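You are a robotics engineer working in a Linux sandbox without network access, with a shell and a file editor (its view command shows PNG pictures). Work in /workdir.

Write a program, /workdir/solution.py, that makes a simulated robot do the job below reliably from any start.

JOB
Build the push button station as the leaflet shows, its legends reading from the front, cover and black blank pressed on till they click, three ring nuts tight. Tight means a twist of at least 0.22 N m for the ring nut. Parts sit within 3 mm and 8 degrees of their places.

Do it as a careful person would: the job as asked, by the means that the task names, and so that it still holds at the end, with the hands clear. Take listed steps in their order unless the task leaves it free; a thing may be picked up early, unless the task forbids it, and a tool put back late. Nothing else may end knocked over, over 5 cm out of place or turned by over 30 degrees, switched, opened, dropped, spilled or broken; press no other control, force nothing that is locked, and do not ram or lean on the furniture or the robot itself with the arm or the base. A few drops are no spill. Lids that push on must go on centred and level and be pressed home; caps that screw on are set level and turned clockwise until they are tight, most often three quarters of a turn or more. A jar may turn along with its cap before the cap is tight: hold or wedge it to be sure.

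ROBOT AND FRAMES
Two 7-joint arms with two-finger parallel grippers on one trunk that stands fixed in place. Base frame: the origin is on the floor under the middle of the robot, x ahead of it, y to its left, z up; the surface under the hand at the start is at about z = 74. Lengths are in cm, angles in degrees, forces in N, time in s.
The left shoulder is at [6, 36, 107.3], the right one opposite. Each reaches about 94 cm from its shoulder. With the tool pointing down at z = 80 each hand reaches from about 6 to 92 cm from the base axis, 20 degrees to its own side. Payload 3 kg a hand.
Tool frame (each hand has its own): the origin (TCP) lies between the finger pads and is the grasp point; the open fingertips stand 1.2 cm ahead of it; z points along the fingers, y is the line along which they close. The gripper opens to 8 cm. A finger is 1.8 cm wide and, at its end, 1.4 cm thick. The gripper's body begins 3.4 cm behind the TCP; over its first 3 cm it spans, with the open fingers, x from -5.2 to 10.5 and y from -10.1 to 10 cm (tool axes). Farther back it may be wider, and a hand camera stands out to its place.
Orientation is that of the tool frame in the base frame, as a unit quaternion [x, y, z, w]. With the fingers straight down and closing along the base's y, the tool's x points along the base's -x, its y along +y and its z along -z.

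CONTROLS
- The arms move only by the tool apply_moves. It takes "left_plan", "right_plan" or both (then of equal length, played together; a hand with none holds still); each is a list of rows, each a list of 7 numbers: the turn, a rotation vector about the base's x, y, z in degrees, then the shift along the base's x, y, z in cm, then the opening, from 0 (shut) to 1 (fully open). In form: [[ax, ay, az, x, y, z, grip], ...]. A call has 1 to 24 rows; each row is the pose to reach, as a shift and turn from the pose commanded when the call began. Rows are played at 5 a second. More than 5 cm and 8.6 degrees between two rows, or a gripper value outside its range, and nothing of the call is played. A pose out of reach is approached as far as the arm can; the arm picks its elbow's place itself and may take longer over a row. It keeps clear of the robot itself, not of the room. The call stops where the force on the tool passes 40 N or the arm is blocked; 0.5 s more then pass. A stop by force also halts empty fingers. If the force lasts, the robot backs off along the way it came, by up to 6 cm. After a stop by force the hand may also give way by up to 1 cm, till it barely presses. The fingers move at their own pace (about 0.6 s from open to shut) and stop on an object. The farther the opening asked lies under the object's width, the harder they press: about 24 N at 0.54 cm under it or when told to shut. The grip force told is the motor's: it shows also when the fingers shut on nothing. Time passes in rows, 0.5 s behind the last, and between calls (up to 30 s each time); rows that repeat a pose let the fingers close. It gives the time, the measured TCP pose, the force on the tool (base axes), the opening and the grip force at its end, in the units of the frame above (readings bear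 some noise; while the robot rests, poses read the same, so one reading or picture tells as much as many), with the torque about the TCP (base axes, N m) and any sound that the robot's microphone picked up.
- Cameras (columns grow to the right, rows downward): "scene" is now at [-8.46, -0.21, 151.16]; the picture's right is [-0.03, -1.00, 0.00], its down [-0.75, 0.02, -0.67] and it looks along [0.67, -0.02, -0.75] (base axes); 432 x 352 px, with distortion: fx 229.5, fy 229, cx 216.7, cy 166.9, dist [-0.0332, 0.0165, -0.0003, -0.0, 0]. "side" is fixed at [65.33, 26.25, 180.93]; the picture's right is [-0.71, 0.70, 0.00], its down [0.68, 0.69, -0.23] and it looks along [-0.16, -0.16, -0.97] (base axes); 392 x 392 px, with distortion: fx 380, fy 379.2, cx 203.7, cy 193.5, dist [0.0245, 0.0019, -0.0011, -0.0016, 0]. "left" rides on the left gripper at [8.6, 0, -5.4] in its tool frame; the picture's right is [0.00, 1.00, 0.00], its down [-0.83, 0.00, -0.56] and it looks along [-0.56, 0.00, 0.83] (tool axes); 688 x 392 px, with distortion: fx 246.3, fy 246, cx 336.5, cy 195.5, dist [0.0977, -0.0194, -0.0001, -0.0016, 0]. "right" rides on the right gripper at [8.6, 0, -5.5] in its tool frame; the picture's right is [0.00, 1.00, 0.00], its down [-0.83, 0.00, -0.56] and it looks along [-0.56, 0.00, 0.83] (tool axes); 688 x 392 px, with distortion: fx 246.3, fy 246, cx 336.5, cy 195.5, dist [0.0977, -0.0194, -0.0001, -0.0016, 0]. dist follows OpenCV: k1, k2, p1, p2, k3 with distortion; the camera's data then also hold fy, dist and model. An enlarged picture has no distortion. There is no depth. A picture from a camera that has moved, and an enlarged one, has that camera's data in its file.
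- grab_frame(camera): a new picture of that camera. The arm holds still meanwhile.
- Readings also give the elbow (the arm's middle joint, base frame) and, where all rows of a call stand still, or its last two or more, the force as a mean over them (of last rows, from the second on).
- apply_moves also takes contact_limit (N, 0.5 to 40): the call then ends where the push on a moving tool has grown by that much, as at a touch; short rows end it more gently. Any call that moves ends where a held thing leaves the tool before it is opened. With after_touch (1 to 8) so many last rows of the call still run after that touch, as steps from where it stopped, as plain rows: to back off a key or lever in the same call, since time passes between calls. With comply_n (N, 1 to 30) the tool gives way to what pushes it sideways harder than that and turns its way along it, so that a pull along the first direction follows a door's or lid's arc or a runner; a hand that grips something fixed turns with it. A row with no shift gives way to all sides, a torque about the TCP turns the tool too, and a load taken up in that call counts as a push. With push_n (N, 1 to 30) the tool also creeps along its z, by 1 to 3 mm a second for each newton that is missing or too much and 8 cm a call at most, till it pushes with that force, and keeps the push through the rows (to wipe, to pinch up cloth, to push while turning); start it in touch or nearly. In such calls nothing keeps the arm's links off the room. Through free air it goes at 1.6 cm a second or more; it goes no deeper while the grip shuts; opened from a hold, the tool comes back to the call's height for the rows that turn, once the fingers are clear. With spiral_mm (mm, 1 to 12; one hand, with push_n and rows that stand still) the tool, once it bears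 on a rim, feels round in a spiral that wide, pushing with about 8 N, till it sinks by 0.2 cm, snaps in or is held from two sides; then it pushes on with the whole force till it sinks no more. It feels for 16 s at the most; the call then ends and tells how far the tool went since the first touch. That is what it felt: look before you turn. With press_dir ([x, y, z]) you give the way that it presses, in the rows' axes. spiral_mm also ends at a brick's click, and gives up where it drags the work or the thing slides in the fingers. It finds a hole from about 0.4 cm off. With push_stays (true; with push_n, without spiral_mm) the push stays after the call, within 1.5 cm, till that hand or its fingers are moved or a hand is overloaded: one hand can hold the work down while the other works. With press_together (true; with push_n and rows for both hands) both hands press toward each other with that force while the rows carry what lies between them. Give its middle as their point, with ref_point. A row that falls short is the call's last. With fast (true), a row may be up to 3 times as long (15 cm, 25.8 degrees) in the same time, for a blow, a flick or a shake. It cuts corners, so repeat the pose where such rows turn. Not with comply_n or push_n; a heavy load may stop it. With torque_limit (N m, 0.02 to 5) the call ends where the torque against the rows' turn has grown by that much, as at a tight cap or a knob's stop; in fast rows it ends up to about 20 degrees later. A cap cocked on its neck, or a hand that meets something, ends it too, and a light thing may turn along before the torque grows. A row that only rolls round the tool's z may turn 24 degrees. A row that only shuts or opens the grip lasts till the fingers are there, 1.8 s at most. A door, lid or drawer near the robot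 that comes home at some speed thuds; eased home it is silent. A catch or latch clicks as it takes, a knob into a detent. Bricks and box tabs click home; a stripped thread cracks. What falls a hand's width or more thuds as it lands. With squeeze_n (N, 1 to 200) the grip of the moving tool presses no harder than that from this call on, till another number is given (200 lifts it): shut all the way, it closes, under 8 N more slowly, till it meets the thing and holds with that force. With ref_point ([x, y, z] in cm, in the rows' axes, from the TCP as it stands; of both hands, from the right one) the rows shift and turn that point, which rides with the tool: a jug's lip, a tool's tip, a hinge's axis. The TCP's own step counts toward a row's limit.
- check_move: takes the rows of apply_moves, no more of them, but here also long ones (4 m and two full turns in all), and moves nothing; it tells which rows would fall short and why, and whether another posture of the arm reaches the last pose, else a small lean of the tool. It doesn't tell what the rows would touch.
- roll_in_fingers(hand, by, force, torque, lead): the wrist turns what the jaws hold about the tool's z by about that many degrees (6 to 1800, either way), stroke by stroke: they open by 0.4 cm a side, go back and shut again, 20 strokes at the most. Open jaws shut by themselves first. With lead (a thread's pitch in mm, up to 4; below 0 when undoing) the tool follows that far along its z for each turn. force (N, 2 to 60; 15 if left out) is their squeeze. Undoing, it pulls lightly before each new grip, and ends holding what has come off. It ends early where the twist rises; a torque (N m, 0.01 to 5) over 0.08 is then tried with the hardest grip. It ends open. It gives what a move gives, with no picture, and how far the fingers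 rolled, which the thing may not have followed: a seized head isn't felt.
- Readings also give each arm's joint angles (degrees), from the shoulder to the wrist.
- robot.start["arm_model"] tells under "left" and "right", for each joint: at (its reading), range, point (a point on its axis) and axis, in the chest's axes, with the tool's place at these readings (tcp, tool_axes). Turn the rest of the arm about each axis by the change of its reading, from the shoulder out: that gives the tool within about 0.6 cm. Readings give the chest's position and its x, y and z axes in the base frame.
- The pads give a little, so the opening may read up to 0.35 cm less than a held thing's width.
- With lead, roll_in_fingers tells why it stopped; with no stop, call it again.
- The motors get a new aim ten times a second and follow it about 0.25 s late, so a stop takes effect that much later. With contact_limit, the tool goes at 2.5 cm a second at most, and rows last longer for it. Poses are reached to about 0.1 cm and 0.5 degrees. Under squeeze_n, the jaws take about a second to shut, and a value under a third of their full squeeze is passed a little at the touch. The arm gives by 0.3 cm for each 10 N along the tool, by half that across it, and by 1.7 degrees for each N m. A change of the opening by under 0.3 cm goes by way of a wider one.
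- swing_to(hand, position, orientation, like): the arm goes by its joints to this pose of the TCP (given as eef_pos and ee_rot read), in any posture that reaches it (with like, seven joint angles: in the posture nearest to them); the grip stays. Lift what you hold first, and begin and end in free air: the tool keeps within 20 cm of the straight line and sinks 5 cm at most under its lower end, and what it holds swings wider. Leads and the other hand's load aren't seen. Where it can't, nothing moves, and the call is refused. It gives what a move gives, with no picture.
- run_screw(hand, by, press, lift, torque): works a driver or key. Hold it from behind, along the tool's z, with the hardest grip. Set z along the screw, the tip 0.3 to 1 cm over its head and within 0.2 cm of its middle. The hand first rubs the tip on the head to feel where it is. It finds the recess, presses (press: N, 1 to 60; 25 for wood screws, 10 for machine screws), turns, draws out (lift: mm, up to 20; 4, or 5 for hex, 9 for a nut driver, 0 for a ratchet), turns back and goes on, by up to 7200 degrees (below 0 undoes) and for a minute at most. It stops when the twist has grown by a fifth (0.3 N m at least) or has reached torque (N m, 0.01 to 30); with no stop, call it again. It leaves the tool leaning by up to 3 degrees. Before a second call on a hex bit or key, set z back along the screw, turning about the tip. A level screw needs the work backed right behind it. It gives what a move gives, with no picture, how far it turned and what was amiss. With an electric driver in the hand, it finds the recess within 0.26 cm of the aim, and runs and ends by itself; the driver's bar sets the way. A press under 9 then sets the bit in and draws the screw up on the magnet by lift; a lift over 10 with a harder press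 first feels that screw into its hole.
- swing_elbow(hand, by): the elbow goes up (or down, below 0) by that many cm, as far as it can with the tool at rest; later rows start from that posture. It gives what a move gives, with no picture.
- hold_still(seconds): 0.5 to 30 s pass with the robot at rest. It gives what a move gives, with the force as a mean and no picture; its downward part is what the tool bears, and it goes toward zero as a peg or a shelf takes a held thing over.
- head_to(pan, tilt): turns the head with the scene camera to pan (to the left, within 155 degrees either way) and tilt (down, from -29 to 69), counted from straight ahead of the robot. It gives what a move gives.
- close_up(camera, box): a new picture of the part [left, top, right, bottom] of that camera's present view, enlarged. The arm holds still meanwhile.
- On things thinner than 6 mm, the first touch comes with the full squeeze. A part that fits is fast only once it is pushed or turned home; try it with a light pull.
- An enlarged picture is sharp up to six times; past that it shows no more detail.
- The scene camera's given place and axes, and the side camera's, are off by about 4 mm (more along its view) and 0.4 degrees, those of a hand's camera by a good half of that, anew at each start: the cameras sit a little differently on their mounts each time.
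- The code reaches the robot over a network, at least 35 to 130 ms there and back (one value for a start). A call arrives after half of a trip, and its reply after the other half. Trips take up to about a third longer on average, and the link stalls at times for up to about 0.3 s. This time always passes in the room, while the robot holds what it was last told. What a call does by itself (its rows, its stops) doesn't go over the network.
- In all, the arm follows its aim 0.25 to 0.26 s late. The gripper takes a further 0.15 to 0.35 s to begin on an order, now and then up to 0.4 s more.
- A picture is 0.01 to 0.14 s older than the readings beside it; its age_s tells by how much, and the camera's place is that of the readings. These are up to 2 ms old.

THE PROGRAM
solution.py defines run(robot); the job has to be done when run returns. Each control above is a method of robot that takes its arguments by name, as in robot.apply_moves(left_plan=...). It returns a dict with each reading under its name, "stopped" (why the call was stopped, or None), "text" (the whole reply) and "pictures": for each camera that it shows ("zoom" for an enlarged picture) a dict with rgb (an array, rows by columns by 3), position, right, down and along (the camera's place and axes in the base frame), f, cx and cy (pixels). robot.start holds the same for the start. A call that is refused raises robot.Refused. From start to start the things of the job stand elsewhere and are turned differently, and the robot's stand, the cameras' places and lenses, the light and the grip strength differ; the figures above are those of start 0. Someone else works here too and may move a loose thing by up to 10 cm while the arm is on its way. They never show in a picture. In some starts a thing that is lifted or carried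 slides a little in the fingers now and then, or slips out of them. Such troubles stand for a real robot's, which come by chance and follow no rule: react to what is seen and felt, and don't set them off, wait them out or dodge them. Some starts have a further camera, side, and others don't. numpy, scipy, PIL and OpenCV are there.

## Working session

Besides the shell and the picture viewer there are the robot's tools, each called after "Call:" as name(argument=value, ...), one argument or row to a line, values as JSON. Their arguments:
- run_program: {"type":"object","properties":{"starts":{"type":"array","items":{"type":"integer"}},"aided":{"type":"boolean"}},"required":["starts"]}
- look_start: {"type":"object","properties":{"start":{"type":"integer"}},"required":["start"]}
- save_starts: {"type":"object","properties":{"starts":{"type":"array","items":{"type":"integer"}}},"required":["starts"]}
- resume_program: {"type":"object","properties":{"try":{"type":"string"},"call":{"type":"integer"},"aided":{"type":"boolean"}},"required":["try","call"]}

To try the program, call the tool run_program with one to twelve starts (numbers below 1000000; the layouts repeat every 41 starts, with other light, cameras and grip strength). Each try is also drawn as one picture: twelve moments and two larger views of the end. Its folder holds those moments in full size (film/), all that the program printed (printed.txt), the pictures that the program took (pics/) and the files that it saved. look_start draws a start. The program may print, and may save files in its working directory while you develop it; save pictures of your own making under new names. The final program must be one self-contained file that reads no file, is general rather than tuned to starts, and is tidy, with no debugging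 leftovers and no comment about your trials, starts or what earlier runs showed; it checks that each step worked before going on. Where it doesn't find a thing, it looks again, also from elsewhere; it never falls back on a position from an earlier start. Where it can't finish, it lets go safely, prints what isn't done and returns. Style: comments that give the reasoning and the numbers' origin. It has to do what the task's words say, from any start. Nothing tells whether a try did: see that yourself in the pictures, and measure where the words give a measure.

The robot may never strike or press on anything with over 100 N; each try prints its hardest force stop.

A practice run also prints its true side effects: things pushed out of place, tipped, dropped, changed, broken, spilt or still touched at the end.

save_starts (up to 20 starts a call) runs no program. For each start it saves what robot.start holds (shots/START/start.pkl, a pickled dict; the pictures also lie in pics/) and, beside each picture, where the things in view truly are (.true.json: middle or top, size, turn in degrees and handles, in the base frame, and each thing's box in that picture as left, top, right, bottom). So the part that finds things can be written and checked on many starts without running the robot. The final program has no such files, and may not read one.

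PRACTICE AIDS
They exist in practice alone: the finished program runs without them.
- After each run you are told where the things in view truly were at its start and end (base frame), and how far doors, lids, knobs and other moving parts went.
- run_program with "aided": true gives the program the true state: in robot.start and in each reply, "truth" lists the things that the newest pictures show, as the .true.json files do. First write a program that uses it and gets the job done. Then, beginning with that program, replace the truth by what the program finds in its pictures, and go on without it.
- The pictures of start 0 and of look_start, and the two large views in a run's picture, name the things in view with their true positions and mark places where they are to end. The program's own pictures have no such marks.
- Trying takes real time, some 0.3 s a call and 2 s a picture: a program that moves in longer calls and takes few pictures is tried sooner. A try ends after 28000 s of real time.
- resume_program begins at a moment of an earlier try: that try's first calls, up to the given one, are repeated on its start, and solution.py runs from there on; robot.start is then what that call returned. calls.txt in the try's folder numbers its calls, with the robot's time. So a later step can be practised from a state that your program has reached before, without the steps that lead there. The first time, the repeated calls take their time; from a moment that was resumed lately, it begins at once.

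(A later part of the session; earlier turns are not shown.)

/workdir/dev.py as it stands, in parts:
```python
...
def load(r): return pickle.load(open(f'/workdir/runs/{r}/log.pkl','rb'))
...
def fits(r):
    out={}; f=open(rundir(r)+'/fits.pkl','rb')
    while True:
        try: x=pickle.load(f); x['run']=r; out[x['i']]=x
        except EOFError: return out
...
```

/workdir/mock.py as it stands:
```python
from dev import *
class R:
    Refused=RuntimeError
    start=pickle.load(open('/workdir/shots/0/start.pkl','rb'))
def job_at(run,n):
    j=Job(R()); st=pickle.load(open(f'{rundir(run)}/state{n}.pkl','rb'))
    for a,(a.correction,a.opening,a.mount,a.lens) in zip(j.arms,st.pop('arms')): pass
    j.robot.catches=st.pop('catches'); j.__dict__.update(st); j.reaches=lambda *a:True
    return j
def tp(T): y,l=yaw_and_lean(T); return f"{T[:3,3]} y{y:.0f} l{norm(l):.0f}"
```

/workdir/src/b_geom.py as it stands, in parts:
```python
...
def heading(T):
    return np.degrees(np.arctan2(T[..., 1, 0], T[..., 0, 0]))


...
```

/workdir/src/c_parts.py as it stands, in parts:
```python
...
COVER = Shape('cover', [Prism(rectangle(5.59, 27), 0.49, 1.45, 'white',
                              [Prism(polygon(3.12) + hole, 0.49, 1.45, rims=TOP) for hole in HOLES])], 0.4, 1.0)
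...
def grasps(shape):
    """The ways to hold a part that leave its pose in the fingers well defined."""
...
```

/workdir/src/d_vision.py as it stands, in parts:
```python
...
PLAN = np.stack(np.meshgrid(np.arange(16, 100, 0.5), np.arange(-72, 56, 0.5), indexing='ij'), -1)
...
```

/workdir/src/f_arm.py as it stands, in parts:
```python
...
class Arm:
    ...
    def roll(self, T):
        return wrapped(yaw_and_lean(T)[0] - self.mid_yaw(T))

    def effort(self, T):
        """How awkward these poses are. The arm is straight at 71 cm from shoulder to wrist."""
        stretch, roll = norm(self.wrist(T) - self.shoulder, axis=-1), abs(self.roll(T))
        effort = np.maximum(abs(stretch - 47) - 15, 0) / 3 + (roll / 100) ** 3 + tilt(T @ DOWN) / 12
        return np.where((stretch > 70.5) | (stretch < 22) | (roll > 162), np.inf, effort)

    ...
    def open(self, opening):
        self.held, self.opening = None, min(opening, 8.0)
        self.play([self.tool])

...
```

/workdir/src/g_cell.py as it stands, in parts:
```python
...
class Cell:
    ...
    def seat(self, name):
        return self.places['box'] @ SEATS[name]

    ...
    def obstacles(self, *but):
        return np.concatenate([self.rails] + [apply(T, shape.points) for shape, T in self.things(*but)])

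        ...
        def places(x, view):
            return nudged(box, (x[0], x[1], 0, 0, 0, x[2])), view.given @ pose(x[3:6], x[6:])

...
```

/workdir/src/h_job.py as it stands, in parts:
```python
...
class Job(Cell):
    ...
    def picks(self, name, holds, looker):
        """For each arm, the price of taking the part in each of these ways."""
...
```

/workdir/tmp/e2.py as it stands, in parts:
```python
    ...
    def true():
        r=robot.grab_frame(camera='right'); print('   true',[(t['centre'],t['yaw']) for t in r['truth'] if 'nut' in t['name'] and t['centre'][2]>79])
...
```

```bash
cd /workdir && grep -n "FIT cover" runs/036_start128/log.txt | head -3; awk '/FIT cover/{f=1} f' runs/036_start128/log.txt | grep -E 'FIT|check|swing|STRAIGHT|SETBACK|travel|plan|hunt#|DROP' | cut -c1-220 | head -40; echo; awk '/FIT cover/{f=1} f' runs/036_start99/log.txt | grep -E 'FIT|check|swing|STRAIGHT|SETBACK|travel|plan|hunt#|DROP' | cut -c1-220 | head -50
```

```text
266:[178 318s] FIT cover (wall 337)
299:[195 346s] FIT cover (wall 368)
326:[208 384s] FIT cover (wall 418)
[178 318s] FIT cover (wall 337)
[180 322s]   travel.move l 16  [60.23  0.14 91.82] y0.2 l0.3 F [0.1, 0.1, -0.3] Tz 0.01 w 3.75  J [48, 28, -17, 104, 11, 50, 27]  
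[182 322s]   plan left pick [65.35 -0.12 77.5 ] y79.7 l0.1 w 5.59 place ('[52.96  1.91 80.1 ] y-90.2 l0.0', 0) FINAL
[183 327s]   travel.move l 16  [65.25 -0.14 83.92] y79.6 l0.1 F [0.6, 0.4, -0.6] Tz 0.03 w 6.73  J [54, 46, -28, 91, 26, 50, 96]  
[188 334s] TEST DROP cover lift 4 5
[190 338s] SETBACK Setback the cover slipped out of the fingers
[194 346s]   travel.move l 15  [46.66  2.95 93.08] y0.2 l0.0 F [-0.4, -0.1, 1.0] Tz -0.01 w 1.01  J [58, 8, -19, 132, 4, 41, 36]  
[195 346s]   fit#74 recheck white operator v[37] q0.68 d[-0.02  0.03  0.01] r[ 0.77 -0.92 -0.97] -> [52.59 11.84 75.52] h-1.1 t1.2 err [ 0.04 -0.01  0.02] true y0.0 t0
[195 346s]   fit#75 recheck green operator v[37] q0.70 d[ 0.03 -0.07  0.01] r[ 0.03 -0.71  0.12] -> [52.62  5.18 75.53] h-0.0 t0.7 err [-0.03 -0.02  0.03] true y-180.0 t0
[195 346s]   fit#76 recheck red operator v[37] q0.73 d[-0.1   0.06 -0.01] r[-0.21  0.08 -0.03] -> [52.43 -1.23 75.5 ] h-0.2 t0.2 err [-0.06 -0.02  0.  ] true y180.0 t0
[195 346s] FIT cover (wall 368)
[197 354s]   travel.move l 8  [59.46 -0.03 91.54] y-0.3 l0.0 F [0.0, -0.5, 0.2] Tz -0.01 w 1.01  J [52, 28, -20, 105, 12, 49, 26]  
[200 357s]   travel.move l 10  [59.6  -5.87 97.07] y44.9 l0.1 F [0.3, 0.2, 0.8] Tz -0.02 w 1.01  J [60, 31, -26, 93, 15, 59, 74]  
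[203 363s]   travel.move l 24  [67.35  7.88 96.79] y-105.1 l0.4 F [0.5, -0.5, 0.0] Tz 0.03 w 1.01  J [30, 28, -6, 95, 3, 57, -82]  
[204 363s]   hunt#81 cover v[38, 39, 40] [0.61, 0.61, 0.57, 0.57, 0.56, 0.56, 0.55, 0.55, 0.32] [65.26 -0.05 75.72] h169.6 t2.0 err [-0.1  -0.05  0.19] true y80.0 t0
[205 363s]   check left hand would fall short: row 9, 10, 11 (row 9: joint 7 at its end (1 is at the shoulder); short by 0.1 cm and 7.0 degrees; another posture of the arm reaches the last pose)
[205 363s] SETBACK Setback found no way to take the cover
[207 384s]   travel.move l 18  [46.72  2.84 92.92] y0.3 l0.2 F [0.0, 0.1, -0.2] Tz -0.01 w 1.01  J [52, 8, -13, 132, 3, 40, 38]  
[208 384s]   fit#83 recheck white operator v[41] q0.66 d[-0.03  0.03  0.  ] r[ 0.73 -1.01 -0.9 ] -> [52.61 11.85 75.52] h-1.0 t1.3 err [0.05 0.01 0.02] true y0.0 t0
[208 384s]   fit#84 recheck green operator v[41] q0.69 d[ 0.01 -0.06  0.01] r[ 0.15 -0.59  0.1 ] -> [52.61  5.2  75.53] h-0.0 t0.6 err [-0.03 -0.01  0.03] true y-180.0 t0
[208 384s]   fit#85 recheck red operator v[41] q0.73 d[-0.11  0.05 -0.01] r[-0.35  0.13 -0.1 ] -> [52.44 -1.23 75.51] h-0.2 t0.4 err [-0.06 -0.01  0.01] true y180.0 t0
[208 384s] FIT cover (wall 418)
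[210 387s]   travel.move l 7  [59.22  0.05 92.42] y-0.2 l0.1 F [-0.3, 0.1, 0.6] Tz 0.0 w 1.01  J [48, 26, -16, 106, 9, 49, 28]  
[213 390s]   travel.move l 10  [59.62 -5.81 97.06] y45.0 l0.3 F [-1.0, -0.8, 1.6] Tz -0.01 w 1.01  J [56, 30, -21, 94, 12, 58, 76]  
[216 396s]   travel.move l 24  [67.38  7.94 97.03] y-105.1 l0.3 F [0.3, 1.1, 0.0] Tz 0.04 w 1.01  J [27, 28, -2, 95, 1, 58, -81]  
[217 396s]   hunt#90 cover v[42, 43, 44] [0.61, 0.61, 0.61, 0.6, 0.6, 0.6, 0.57, 0.57, 0.3] [65.28 -0.04 75.73] h169.6 t1.6 err [-0.1  -0.05  0.2 ] true y80.0 t0
[218 396s]   check left hand would fall short: row 9, 10, 11 (row 9: joint 7 at its end (1 is at the shoulder); short by 0.1 cm and 7.0 degrees; another posture of the arm reaches the last pose)
[218 396s] SETBACK Setback found no way to take the cover
[220 416s]   travel.move l 18  [46.62  3.01 92.88] y-0.1 l0.5 F [0.8, -0.5, -0.2] Tz 0.04 w 1.01  J [48, 8, -9, 132, 1, 40, 38]  
[221 416s]   fit#92 recheck white operator v[45] q0.65 d[-0.02  0.03  0.01] r[ 0.76 -1.17 -0.98] -> [52.61 11.85 75.53] h-1.1 t1.4 err [0.04 0.   0.03] true y0.0 t0
[221 416s]   fit#93 recheck green operator v[45] q0.69 d[ 0.02 -0.06  0.01] r[ 0.14 -0.63 -0.33] -> [52.6   5.19 75.53] h-0.5 t0.6 err [-0.03 -0.02  0.03] true y-180.0 t0
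[221 416s]   fit#94 recheck red operator v[45] q0.72 d[-0.1   0.05 -0.01] r[-0.41  0.17  0.01] -> [52.43 -1.24 75.51] h-0.1 t0.4 err [-0.07 -0.02  0.01] true y180.0 t0
[221 416s] FIT cover (wall 472)
[223 419s]   travel.move l 8  [59.22  0.05 92.53] y0.1 l0.2 F [-1.1, 0.0, -0.2] Tz 0.0 w 1.01  J [44, 26, -11, 105, 7, 49, 30]  
[226 422s]   travel.move l 10  [59.46 -5.85 97.03] y45.2 l0.1 F [-0.1, -0.2, 0.1] Tz 0.02 w 1.01  J [52, 29, -17, 94, 10, 58, 78]  
[229 428s]   travel.move l 24  [67.66  7.85 96.92] y-104.8 l0.4 F [-0.4, -0.4, 0.9] Tz -0.04 w 1.01  J [22, 28, 3, 94, -2, 57, -79]  
[230 428s]   hunt#99 cover v[46, 47, 48] [0.65, 0.64, 0.61, 0.61, 0.61, 0.6, 0.6, 0.59, 0.42] [65.26 -0.04 75.7 ] h169.6 t1.9 err [-0.11 -0.05  0.17] true y80.0 t0
[231 428s]   check left hand would fall short: row 9, 10, 11 (row 9: joint 7 at its end (1 is at the shoulder); short by 0.1 cm and 7.0 degrees; another posture of the arm reaches the last pose)
[231 428s] SETBACK Setback found no way to take the cover
[233 446s]   travel.move l 18  [46.57  3.1  92.97] y-0.5 l0.4 F [0.2, 0.3, -0.9] Tz 0.02 w 1.01  J [42, 7, -3, 132, 0, 40, 38]  

[115 189s] FIT cover (wall 177)
[117 193s]   travel.move r 16  [49.13 -3.01 92.22] y-0.1 l0.2 F [-0.7, 1.0, 0.0] Tz 0.01 w 3.72  J [-1, 14, 38, 128, -13, 42, 47]  
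[119 193s]   plan right pick [54.78 -2.91 77.48] y90.1 l0.2 w 5.59 place ('[42.97 -3.   80.1 ] y89.8 l0.0', 0) FINAL
[120 198s]   travel.move r 17  [54.82 -2.91 83.99] y90.0 l0.2 F [-0.1, 0.2, -0.1] Tz 0.02 w 6.76  J [-9, 37, 44, 117, -38, 42, -31]  
[130 210s] SETBACK Setback the cover slipped out of the fingers
[133 216s]   travel.move r 16  [36.67 -2.09 93.05] y-0.1 l0.3 F [-0.2, 0.3, -0.5] Tz 0.01 w 1.0  J [-7, -4, 56, 145, 5, 37, 44]  
[134 216s]   fit#59 recheck white operator v[28] q0.64 d[0.04 0.07 0.01] r[ 1.   -0.51 -0.14] -> [42.64  6.98 75.58] h-0.3 t1.1 err [-0.09  0.12  0.08] true y90.0 t0
[134 216s]   fit#60 recheck green operator v[28] q0.70 d[ 0.03 -0.03  0.02] r[ 0.07 -0.48  0.08] -> [42.62  0.31 75.58] h-0.1 t0.5 err [-0.11  0.11  0.08] true y90.0 t0
[134 216s]   fit#61 recheck red operator v[28] q0.72 d[-0.01 -0.01  0.01] r[-0.42 -0.18  0.31] -> [42.55 -6.23 75.57] h0.2 t0.5 err [-0.06  0.1   0.07] true y0.0 t0
[134 216s] FIT cover (wall 216)
[136 223s]   travel.move r 5  [36.99 -2.73 91.86] y-0.1 l0.4 F [-0.8, 0.3, -0.1] Tz -0.01 w 1.0  J [-8, -2, 55, 145, 2, 36, 46]  
[139 228s]   travel.move r 18  [ 45.25 -10.85  97.22] y105.2 l0.2 F [0.0, -1.0, 0.2] Tz -0.04 w 1.0  J [-4, -7, 37, 141, 6, 45, -77]  
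[142 232s]   travel.move r 20  [48.79  3.1  97.13] y-135.3 l0.3 F [0.7, 0.6, -0.4] Tz 0.04 w 1.0  J [-3, 18, 48, 118, -16, 51, -171]  
[143 232s]   hunt#66 cover v[29, 30, 31] [0.73, 0.73, 0.73, 0.73, 0.72, 0.72, 0.4, 0.04] [48.94 -2.79 75.32] h-0.2 t7.5 err [0.01 0.11 0.08] true y-90.0 t8
[143 232s] SETBACK Setback found no way to take the cover
[144 232s]   check right hand would fall short: row 9, 10 (row 9: joint 2, 7 at its end (1 is at the shoulder); short by 0.3 cm and 76.0 degrees; another posture of the arm reaches the last pose)
[145 232s]   check right hand would fall short: row 9, 10 (row 9: joint 2, 7 at its end (1 is at the shoulder); short by 0.4 cm and 91.0 degrees; another posture of the arm reaches the last pose)
[146 232s]   check right hand would fall short: row 9 (row 9: joint 2, 7 at its end (1 is at the shoulder); short by 0.4 cm and 85.0 degrees; another posture of the arm reaches the last pose)
[147 232s]   check right hand would fall short: row 9, 10, 11 (row 9: joint 2, 7 at its end (1 is at the shoulder); short by 0.2 cm and 82.0 degrees; another posture of the arm reaches the last pose)
[149 258s]   travel.move r 24  [38.67 -6.42 93.18] y45.2 l0.1 F [-0.2, 0.9, -0.5] Tz 0.03 w 1.0  J [3, -6, 40, 148, 7, 37, -8]  
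[150 260s]   travel.move r 4  [38.66 -6.4  93.19] y45.0 l0.3 F [0.1, -0.7, -0.4] Tz -0.01 w 1.0  J [3, -6, 40, 148, 7, 38, -8]  
[151 260s]   fit#68 recheck white operator v[32] q0.68 d[0.03 0.01 0.01] r[ 0.44 -0.45  0.41] -> [42.65  6.85 75.58] h0.3 t0.6 err [-0.07  0.02  0.08] true y90.0 t0
[151 260s]   fit#69 recheck green operator v[32] q0.69 d[0.04 0.02 0.01] r[ 0.78 -0.57  0.07] -> [42.66  0.35 75.58] h-0.1 t1.0 err [-0.08  0.11  0.07] true y90.0 t0
[151 260s]   fit#70 recheck red operator v[32] q0.72 d[ 0.03 -0.01  0.  ] r[ 0.92 -0.74  0.57] -> [42.64 -6.18 75.57] h0.4 t1.2 err [-0.01  0.06  0.07] true y0.0 t0
[151 260s] FIT cover (wall 277)
[153 264s]   travel.move r 10  [42.74 -2.81 92.19] y0.0 l0.2 F [0.1, 0.0, -0.2] Tz 0.0 w 1.0  J [3, 6, 39, 138, -6, 38, 46]  
[156 269s]   travel.move r 18  [ 51.01 -10.79  96.98] y105.0 l0.3 F [-0.1, 0.5, 0.4] Tz -0.02 w 1.0  J [-8, 3, 38, 132, -2, 46, -74]  
[159 274s]   travel.move r 20  [54.68  3.13 97.33] y-135.0 l0.1 F [-0.3, -0.9, -0.2] Tz -0.02 w 1.0  J [-8, 29, 53, 107, -28, 58, -168]  
[160 274s]   hunt#75 cover v[33, 34, 35] [0.78, 0.78, 0.78, 0.78, 0.78, 0.77, 0.77, 0.41, 0.41] [48.9  -2.79 75.31] h-0.2 t7.2 err [-0.03  0.11  0.07] true y-90.0 t8
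[160 274s] SETBACK Setback found no way to take the cover
[161 274s]   check right hand would fall short: row 9, 10, 11 (row 9: joint 2, 7 at its end (1 is at the shoulder); short by 0.4 cm and 96.0 degrees; another posture of the arm reaches the last pose)
[162 274s]   check right hand would fall short: row 9, 10 (row 9: joint 2, 7 at its end (1 is at the shoulder); short by 0.4 cm and 91.0 degrees; another posture of the arm reaches the last pose)
[163 274s]   check right hand would fall short: row 9 (row 9: joint 2, 7 at its end (1 is at the shoulder); short by 0.4 cm and 85.0 degrees; another posture of the arm reaches the last pose)
[164 274s]   check right hand would fall short: row 9, 10, 11 (row 9: joint 2, 7 at its end (1 is at the shoulder); short by 0.3 cm and 84.0 degrees; another posture of the arm reaches the last pose)
[165 274s]   check right hand would fall short: row 9 (row 9: joint 2, 7 at its end (1 is at the shoulder); short by 0.6 cm and 102.0 degrees; another posture of the arm reaches the last pose)
[167 300s]   travel.move r 24  [40.04 -7.48 93.06] y60.2 l0.4 F [-0.3, 0.5, 0.9] Tz -0.02 w 1.0  J [-4, -6, 44, 147, 6, 38, -25]  
[168 301s]   travel.move r 2  [39.99 -7.38 93.17] y59.7 l0.2 F [-0.3, -1.0, 0.3] Tz 0.06 w 1.0  J [-3, -6, 44, 147, 7, 38, -25]  
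[169 301s]   fit#77 recheck white operator v[36] q0.67 d[-0.02 -0.01  0.  ] r[ 0.47  0.86 -0.25] -> [42.56  6.85 75.52] h-0.3 t1.0 err [-0.09  0.02  0.02] true y90.0 t0
[169 301s]   fit#78 recheck green operator v[36] q0.68 d[0.09 0.04 0.02] r[ 0.75 -0.7  -0.76] -> [42.76  0.4  75.54] h-0.8 t1.0 err [0.02 0.15 0.04] true y90.0 t0
[169 301s]   fit#79 recheck red operator v[36] q0.65 d[0.08 0.01 0.02] r[ 1.   -1.18 -0.41] -> [42.77 -6.15 75.54] h-0.5 t1.5 err [0.1  0.09 0.04] true y0.0 t0
[169 301s] FIT cover (wall 345)
[171 306s]   travel.move r 12  [42.64 -2.87 92.14] y0.2 l0.2 F [0.4, 0.4, -0.7] Tz -0.03 w 1.0  J [-2, 6, 44, 138, -7, 38, 47]  
[174 311s]   travel.move r 18  [ 51.05 -10.76  97.28] y104.9 l0.3 F [-0.2, 0.0, 0.4] Tz 0.01 w 1.0  J [-13, 3, 43, 132, -2, 46, -74]  
[177 316s]   travel.move r 20  [54.51  3.06 97.12] y-135.0 l0.1 F [0.3, 0.1, 0.0] Tz 0.0 w 1.0  J [-8, 29, 53, 108, -27, 57, -168]  
[178 316s]   hunt#84 cover v[37, 38, 39] [0.78, 0.78, 0.78, 0.78, 0.78, 0.78, 0.78, 0.77, 0.53] [48.89 -2.78 75.3 ] h-0.2 t7.1 err [-0.03  0.12  0.06] true y-90.0 t8
[178 316s] SETBACK Setback found no way to take the cover
[179 316s]   check right hand would fall short: row 9, 10, 11 (row 9: joint 2, 7 at its end (1 is at the shoulder); short by 0.4 cm and 96.0 degrees; another posture of the arm reaches the last pose)
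[180 316s]   check right hand would fall short: row 9, 10 (row 9: joint 2, 7 at its end (1 is at the shoulder); short by 0.4 cm and 91.0 degrees; another posture of the arm reaches the last pose)
[181 316s]   check right hand would fall short: row 9 (row 9: joint 2, 7 at its end (1 is at the shoulder); short by 0.4 cm and 85.0 degrees; another posture of the arm reaches the last pose)
[182 316s]   check right hand would fall short: row 9, 10, 11 (row 9: joint 2, 7 at its end (1 is at the shoulder); short by 0.3 cm and 84.0 degrees; another posture of the arm reaches the last pose)
```

```bash
cd /workdir && ls runs/036_start128/ | head -5; ls runs/036_start128/*.png | grep -v '/v[0-9]' ; ls runs/036_start128/state*; python3 - <<'E'
import json,glob
for s in range(20):
    f=glob.glob(f'shots/{s}/pics/*scene.true.json')
    if not f: continue
    d=json.load(open(f[0]))
    d=d if isinstance(d,list) else d.get('things',d)
    print(s,[(t['name'][8:],[round(x) for x in t['centre'][:2]],t.get('yaw')) for t in d if 'station' in t['name'] and 'centre' in t])
E
```

```text
calls.txt
film
film.png
fits.pkl
log.txt
runs/036_start128/film.png
runs/036_start128/state125.pkl
runs/036_start128/state144.pkl
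runs/036_start128/state178.pkl
runs/036_start128/state195.pkl
runs/036_start128/state208.pkl
runs/036_start128/state221.pkl
runs/036_start128/state234.pkl
runs/036_start128/state247.pkl
runs/036_start128/state260.pkl
runs/036_start128/state273.pkl
runs/036_start128/state286.pkl
runs/036_start128/state299.pkl
runs/036_start128/state312.pkl
runs/036_start128/state325.pkl
runs/036_start128/state35.pkl
runs/036_start128/state59.pkl
runs/036_start128/state98.pkl
0 [('cover', [65, -3], -90.0), ('box', [53, -2], -90.0)]
1 [('cover', [60, -3], -90.0), ('box', [48, -2], -90.0)]
2 [('cover', [60, -8], -90.0), ('box', [48, -7], -90.0)]
3 [('cover', [65, -3], -90.0), ('box', [53, -2], -90.0)]
4 [('cover', [65, 2], -90.0), ('box', [53, 3], -90.0)]
5 [('cover', [65, 0], 80.0), ('box', [53, 3], -90.0)]
6 [('cover', [55, -13], -90.0), ('box', [43, -12], -90.0)]
7 [('cover', [60, -18], -90.0), ('box', [48, -17], -90.0)]
8 [('cover', [66, -8], -78.0), ('box', [53, -7], -90.0)]
9 [('cover', [55, -18], -90.0), ('box', [43, -17], -90.0)]
10 [('cover', [65, -8], -90.0), ('box', [53, -7], -90.0)]
11 [('cover', [60, -8], -90.0), ('box', [48, -7], -90.0)]
12 [('cover', [55, 2], -90.0), ('box', [43, 3], -90.0)]
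13 [('cover', [65, 2], -90.0), ('box', [53, 3], -90.0)]
14 [('cover', [61, -12], -109.0), ('box', [48, -7], -90.0)]
15 [('cover', [55, -3], -90.0), ('box', [43, -2], -90.0)]
16 [('cover', [55, -18], -90.0), ('box', [43, -17], -90.0)]
17 [('cover', [55, -3], -90.0), ('box', [43, -2], -90.0)]
18 [('cover', [70, -29], -73.0), ('box', [58, -17], -90.0)]
19 [('cover', [55, -8], -90.0), ('box', [43, -7], -90.0)]
```

```bash
cd /workdir && cat > tmp/c.py <<'E'
from mock import *
import matplotlib
E
cat > tmp/c.py <<'E'
from mock import *
for run,st,fi in (('036_start128',195,81),('036_start99',134,66)):
    j=job_at(run,st); name='cover'
    F=fits(run); j.places[name]=F[fi]['R']
    T=j.places[name]
    stops,costs=j.stops(name,T)
    print(run,len(stops), [ (s[:3,3].round(0).tolist(),round(float(heading(s)))) for s in stops[:10]])
    img=np.dstack([j.vacant*255,j.board*120,j.bench*120]).astype(np.uint8)
    print(img.shape, PLAN[0,0],PLAN[-1,-1])
    pts=j.obstacles(name)
    ij=((pts[:,:2]-PLAN[0,0])/(PLAN[1,1]-PLAN[0,0])).round().astype(int)
    ok=(ij>=0).all(1)&(ij<img.shape[:2]).all(1)
    img[ij[ok,0],ij[ok,1]]=(0,0,255)
    cv2.imwrite(f'tmp/{run}.png',cv2.resize(img[::-1,::-1],None,fx=2,fy=2,interpolation=0))
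a=[cv2.imread(f'tmp/{r}.png') for r in ('036_start128','036_start99')]
cv2.imwrite('tmp/m.png',np.vstack(a))
E
./py tmp/c.py; grep -n "PLAN\b" src/b_geom.py src/d_vision.py | head
```

```text
036_start128 11 [([44.0, 13.0, 77.0], 0), ([46.0, 8.0, 77.0], 180), ([46.0, 10.0, 77.0], 180), ([46.0, 13.0, 77.0], 180), ([46.0, 3.0, 77.0], 180), ([44.0, 3.0, 77.0], 180), ([44.0, 6.0, 77.0], 180), ([44.0, 20.0, 77.0], 180), ([46.0, 6.0, 77.0], 0), ([46.0, 16.0, 77.0], 0)]
(168, 256, 3) [ 16. -72.] [99.5 55.5]
036_start99 153 [([44.0, 20.0, 74.0], -60), ([44.0, 20.0, 74.0], 120), ([34.0, 6.0, 74.0], 180), ([34.0, 0.0, 74.0], 0), ([34.0, 3.0, 74.0], 0), ([34.0, 3.0, 74.0], 180), ([34.0, -2.0, 74.0], 180), ([34.0, -2.0, 74.0], 0), ([34.0, 0.0, 74.0], 180), ([44.0, 18.0, 74.0], 120)]
(168, 256, 3) [ 16. -72.] [99.5 55.5]
src/d_vision.py:5:PLAN = np.stack(np.meshgrid(np.arange(16, 100, 0.5), np.arange(-72, 56, 0.5), indexing='ij'), -1)
src/d_vision.py:10:    cells = np.clip((points[..., :2] - PLAN[0, 0]) * 2 + 0.5, 0, np.array(PLAN.shape[:2]) - 1).astype(int)
src/d_vision.py:15:    """The values of a map laid out like PLAN at these points."""
src/d_vision.py:53:        uv = self.project(np.dstack([PLAN, np.full(PLAN.shape[:2], z)]))
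```

View /workdir/tmp/m.png

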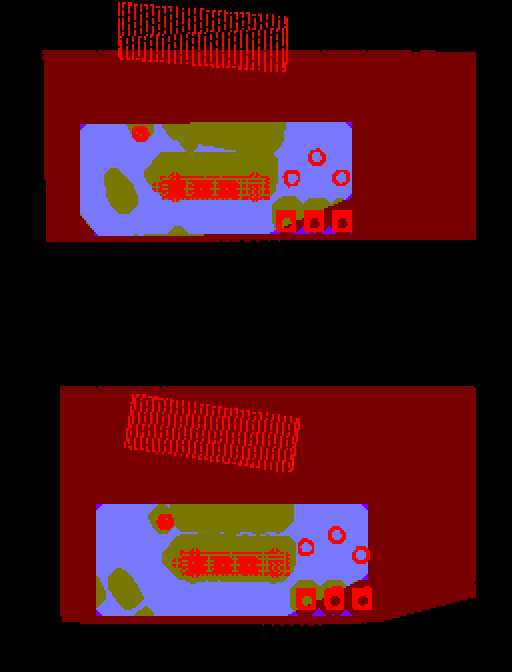

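View /workdir/runs/036_start128/v004.png

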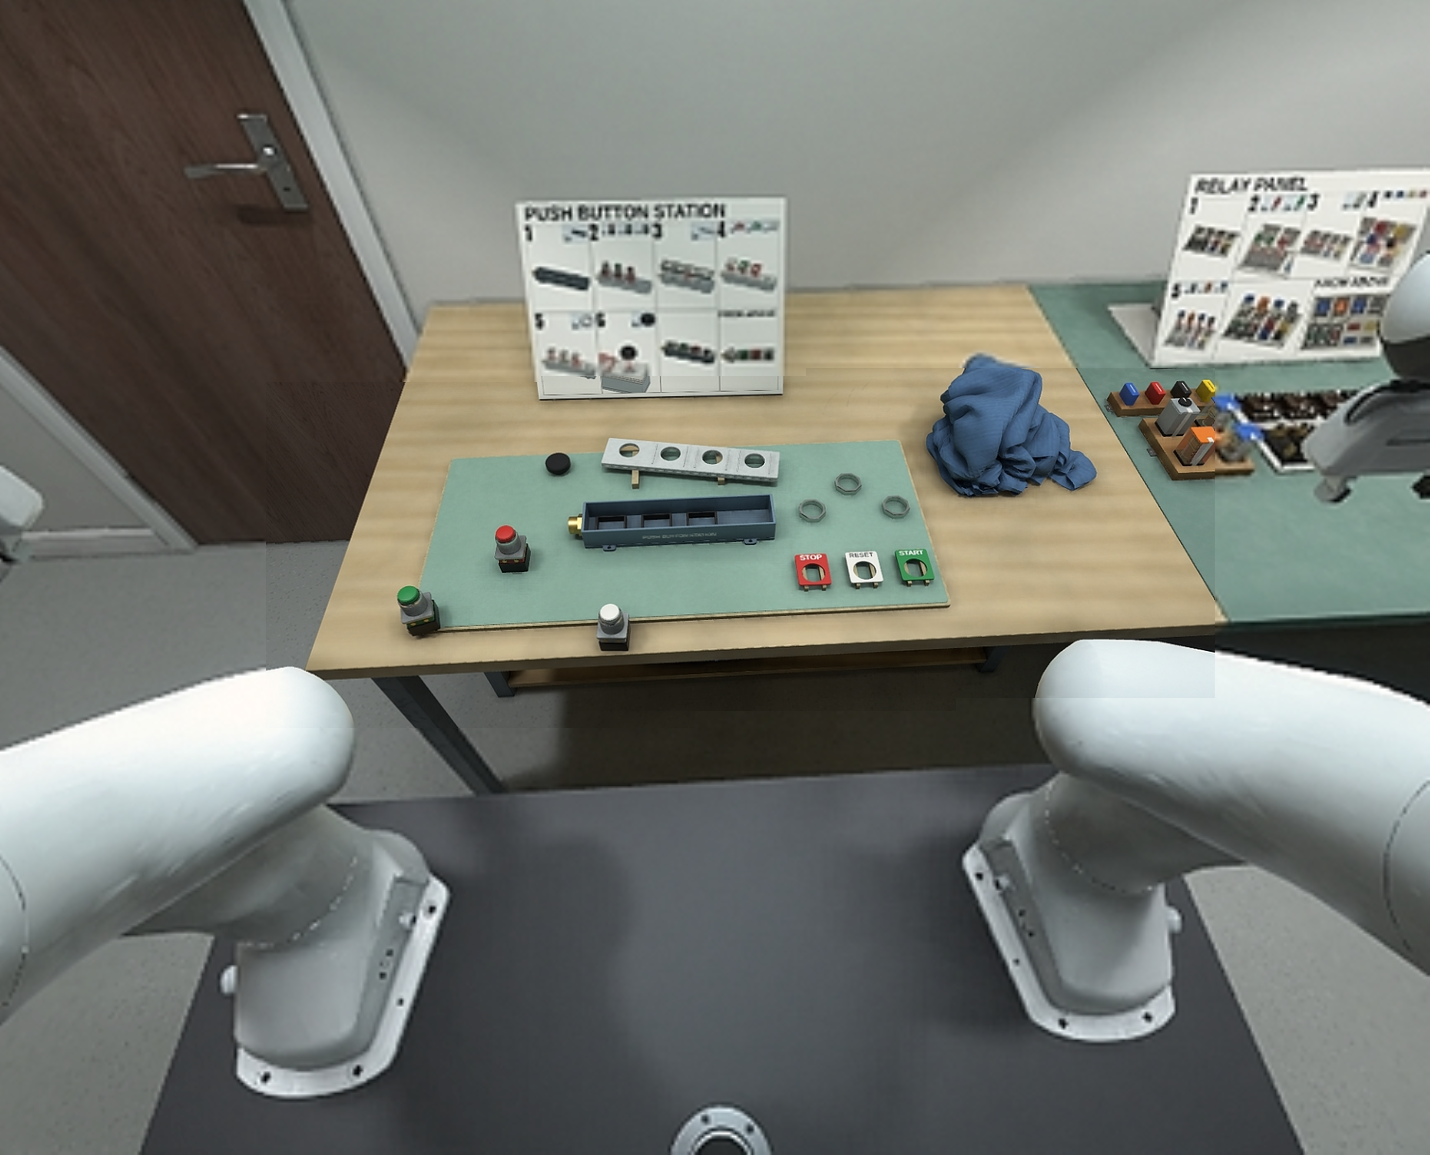

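```bash
cd /workdir && cat > tmp/c.py <<'E'
from mock import *
m=R.start['arm_model']
for s in m:
    print(s,{k:v for k,v in m[s].items() if k in('at','range')})
for run,st,fi in (('036_start128',195,81),('036_start99',134,66)):
    j=job_at(run,st); name='cover'
    F=fits(run); j.places[name]=F[fi]['R']
    T=j.places[name]
    H=grasps(COVER)
    for a in j.arms:
        print(a.side,[ (round(float(a.roll(T@G))), round(float(a.effort(T@G)),1), round(float(a.roll(j.seat(name)@G)))) for G in H.poses])
    print({a.side:p for a,p in j.picks(name,H,j.arms[0]).items()})
E
./py tmp/c.py; grep -h "travel.move" runs/036_start*/log.txt | awk '{print}' | grep -o 'J \[.*\]' | python3 -c "
import sys,numpy as np
J=np.array([eval(l[2:]) for l in sys.stdin]); print(J.min(0),J.max(0)); print(np.percentile(J,[1,5,50,95,99],axis=0))"
```

```text
left {'at': [8.21, -0.69, 5.14, 129.58, 0.07, 51.11, 13.31], 'range': [[-164.0, 164.0], [-99.0, 99.0], [-164.0, 164.0], [6.0, 174.0], [-164.0, 164.0], [-33.0, 179.0], [-209.0, 119.0]]}
right {'at': [14.68, 6.26, 4.83, 114.5, -0.61, 59.26, 19.79], 'range': [[-164.0, 164.0], [-99.0, 99.0], [-164.0, 164.0], [6.0, 174.0], [-164.0, 164.0], [-33.0, 179.0], [-209.0, 119.0]]}
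left [(-24, 0.2, 171), (156, 3.9, -9)]
right [(-176, inf, 6), (4, 0.2, -174)]
{'left': array([1.192, 4.948]), 'right': array([  inf, 2.177])}
left [(179, inf, -179), (-1, 0.6, 1)]
right [(5, 0.6, 3), (-175, inf, -177)]
{'left': array([inf, inf]), 'right': array([inf, inf])}
[-162  -82 -132   62  -88  -33 -195] [164  84 146 171 115 105 119]
[[-123.79  -77.   -116.     72.59  -76.     14.   -174.05]
 [ -66.05  -54.    -87.     93.    -58.     23.   -139.1 ]
 [  12.      7.      7.    138.     -5.     42.    -12.5 ]
 [ 120.     45.     73.    160.     24.1    74.05   83.  ]
 [ 149.46   64.82  132.05  167.     54.41   92.     94.82]]
```

```bash
cd /workdir && sed -n 1,135p src/d_vision.py; sed -n 250,262p src/h_job.py
```

```text
# ---------------------------------------------------------------- pictures

# The bench from above, in cells of 0.5 cm.
PLAN = np.stack(np.meshgrid(np.arange(16, 100, 0.5), np.arange(-72, 56, 0.5), indexing='ij'), -1)
PRINT = 0.25        # contrast of lettering, in the root of the grey value


def plan_cells(points):
    cells = np.clip((points[..., :2] - PLAN[0, 0]) * 2 + 0.5, 0, np.array(PLAN.shape[:2]) - 1).astype(int)
    return cells[..., 0], cells[..., 1]


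def on_plan(image, points):
    """The values of a map laid out like PLAN at these points."""
    return image[plan_cells(points)]


class View:
    """An enlarged (hence undistorted) picture and the pose of the camera that took it."""

    def __init__(self, picture, correction=np.eye(4)):
        self.rgb, self.f = np.asarray(picture['rgb']), picture['f']
        self.centre = np.array([picture['cx'], picture['cy']])
        self.given = camera_pose(picture)
        self.camera = self.given @ correction
        # The root evens out the contrast of edges in shadow and in light.
        self.tone = cv2.GaussianBlur(np.sqrt(self.rgb.astype(np.float32)), (0, 0), 0.8)
        self.hand = []              # (shape, pose) of the fingers and what they hold, if they are in view
        self.blockers = []          # and of all that may stand in the way

    def pixels(self, local):
        return self.centre + self.f * local[..., :2] / np.maximum(local[..., 2:], 1e-3)

    def project(self, points):
        return self.pixels(apply(inv(self.camera), points))

    def inside(self, uv, margin=0):
        return ((uv >= margin) & (uv <= np.array(self.rgb.shape[1::-1]) - 1 - margin)).all(-1)

    def indices(self, uv):
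        """Column and row of the nearest pixels."""
        return np.moveaxis(np.clip(np.round(uv), 0, np.array(self.rgb.shape[1::-1]) - 1).astype(int), -1, 0)

    def on_level(self, uv, z):
        """Where the rays through these pixels meet the height z."""
        uv = np.asarray(uv, float)
        rays = np.concatenate([(uv - self.centre) / self.f, np.ones(uv.shape[:-1] + (1,))], -1) @ self.camera[:3, :3].T
        return self.camera[:3, 3] + rays * (z - self.camera[2, 3]) / np.minimum(rays[..., 2:], -1e-3)

    def plan(self, image, z):
        """A map of this picture as seen from above, were all that it shows at the height z."""
        uv = self.project(np.dstack([PLAN, np.full(PLAN.shape[:2], z)]))
        return sample(image, uv) * self.inside(uv)

    def outlines(self, things):
        """The paint and the pixels of each prism of these (shape, pose), from the lowest up."""
        solids = [(prism.paint, apply(T, prism.frame)) for shape, T in things for prism in shape.prisms]
        for paint, frame in sorted(solids, key=lambda solid: solid[1][:, 2].max()):
            local = apply(inv(self.camera), frame)
            uv = np.round(self.pixels(local[local[:, 2] > 1])).astype(np.int32)
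            if len(uv):
                yield paint, cv2.fillConvexPoly(np.zeros(self.rgb.shape[:2], np.uint8), cv2.convexHull(uv), 1) > 0

    def covered(self, things):
        """The pixels that these (shape, pose) take up."""
        mask = np.zeros(self.rgb.shape[:2], np.uint8)
        for _, pixels in self.outlines(things):
            mask |= pixels
        return cv2.dilate(mask, np.ones((3, 3))) > 0

    def hidden(self, points):
        rays = unit(self.camera[:3, 3] - points)
        hidden = np.zeros(len(points), bool)
        for shape, T in self.blockers:
            hidden |= shape.hides(apply(inv(T), points), rays @ T[:3, :3])
        return hidden

    @cached_property
    def paints(self):
        return paint_maps(self)

    @cached_property
    def bench(self):
        """1 within the outline of the table top."""
        grid = np.moveaxis(np.mgrid[:len(self.rgb):2, :self.rgb.shape[1]:2][::-1], 0, -1)
        ground = (self.paints['ground'][::2, ::2] > 0.5) & in_bounds(self.on_level(grid, TABLE))
        ground = ndimage.binary_opening(ground, np.ones((4, 4)))
        labels, _ = ndimage.label(ground)
        sizes = np.bincount(labels.ravel(), ground.ravel())
        mask = np.zeros(self.rgb.shape[:2], np.float32)
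        if ground.any():
            cv2.fillConvexPoly(mask, cv2.convexHull(grid[(sizes > 0.05 * sizes.max())[labels]].astype(np.int32)), 1)
        return mask


def in_bounds(points):
    """Whether points lie on the part of the bench that the arms can work on."""
    return ((points[..., :2] > (20, -68)) & (points[..., :2] < (92, 52))).all(-1)


def camera_pose(picture):
    T = pose(picture['position'])
    T[:3, :3] = Rotation.from_matrix(np.c_[picture['right'], picture['down'], picture['along']]).as_matrix()
    return T


def sample(image, uv):
    uv = uv.astype(np.float32)
    return cv2.remap(image, uv[..., 0], uv[..., 1], cv2.INTER_LINEAR, borderMode=cv2.BORDER_REPLICATE)


def paint_maps(view):
    """For each paint, how much each pixel looks like it (0 to 1).

    Hue is log(R/G), log(B/G). Hue and brightness are counted from those of the
    kit board, found anew in each picture, so cast and exposure drop out.
    """
    logs = np.log(cv2.GaussianBlur(view.rgb.astype(np.float32), (0, 0), 0.7) + 6)
    hue, light = logs[..., ::2] - logs[..., 1:2], logs.mean(-1)
    grid = np.moveaxis(np.indices(light.shape)[::-1, ::4, ::4], 0, -1)
    usable = in_bounds(view.on_level(grid, TABLE)) & ((view.rgb.max(-1) < 248) & (light > 4))[::4, ::4]
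    hues, lights = hue[::4, ::4][usable], light[::4, ::4][usable]
    # Board and table vote for the board's hue; casts stay within about 0.06 of the usual one.
    votes = np.r_[hues, hues - (0.30, -0.14)] - (-0.18, -0.135)
    bins = np.arange(-0.2, 0.21, 0.01)
    middles = np.stack(np.meshgrid(bins[1:] - 0.005, bins[1:] - 0.005, indexing='ij'), -1)
    tally = ndimage.gaussian_filter(np.histogram2d(*votes.T, (bins, bins))[0], 2) + 1e-6
    best = middles.reshape(-1, 2)[(tally * np.exp(-(middles ** 2).sum(-1) / 2 / 0.06 ** 2)).argmax()]
    voters = np.r_[lights, lights - 0.12][norm(votes - best, axis=1) < 0.05]
    r, b = np.moveaxis(hue - np.float32(best + (-0.18, -0.135)), -1, 0)
    light = light - (np.median(voters) if len(voters) else 5.0)
    # A nut mirrors the board, and shows only as darker or lighter than the 7 cm around it.
    window = min(int(view.f * 3.5 / (1.3 * (view.camera[2, 3] - TABLE))), 120) * 2 + 1
    around = cv2.medianBlur(np.clip(light * 60 + 150, 0, 255).astype(np.uint8), window) / np.float32(60) - 2.5
        costs = costs + drop + arm.effort(tools) + abs(arm.roll(tools) - arm.roll(arm.tool)) / 60
        options = [(cost + self.crowding(arm, T, arm.width + 1, points), T, stop)
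                   for cost, T, stop in cheapest(zip(costs, tools, stops), 100)]
        in_reach = (stop for _, T, stop in cheapest(options, 20) if arm.can_follow(raised(T, 3), T))
        return next(in_reach, self.places[arm.held])

    # ------------------------------------------------------------ taking and putting down

    def grip(self, name, plan, views):
        arm, shape, T = plan.arm, SHAPES[name], self.places[name]
        arm.opening = plan.width + 1.2
        self.travel(arm, backed(T @ plan.grasp, 6.5))
        view = arm.picture(apply(T, shape.corners))
```

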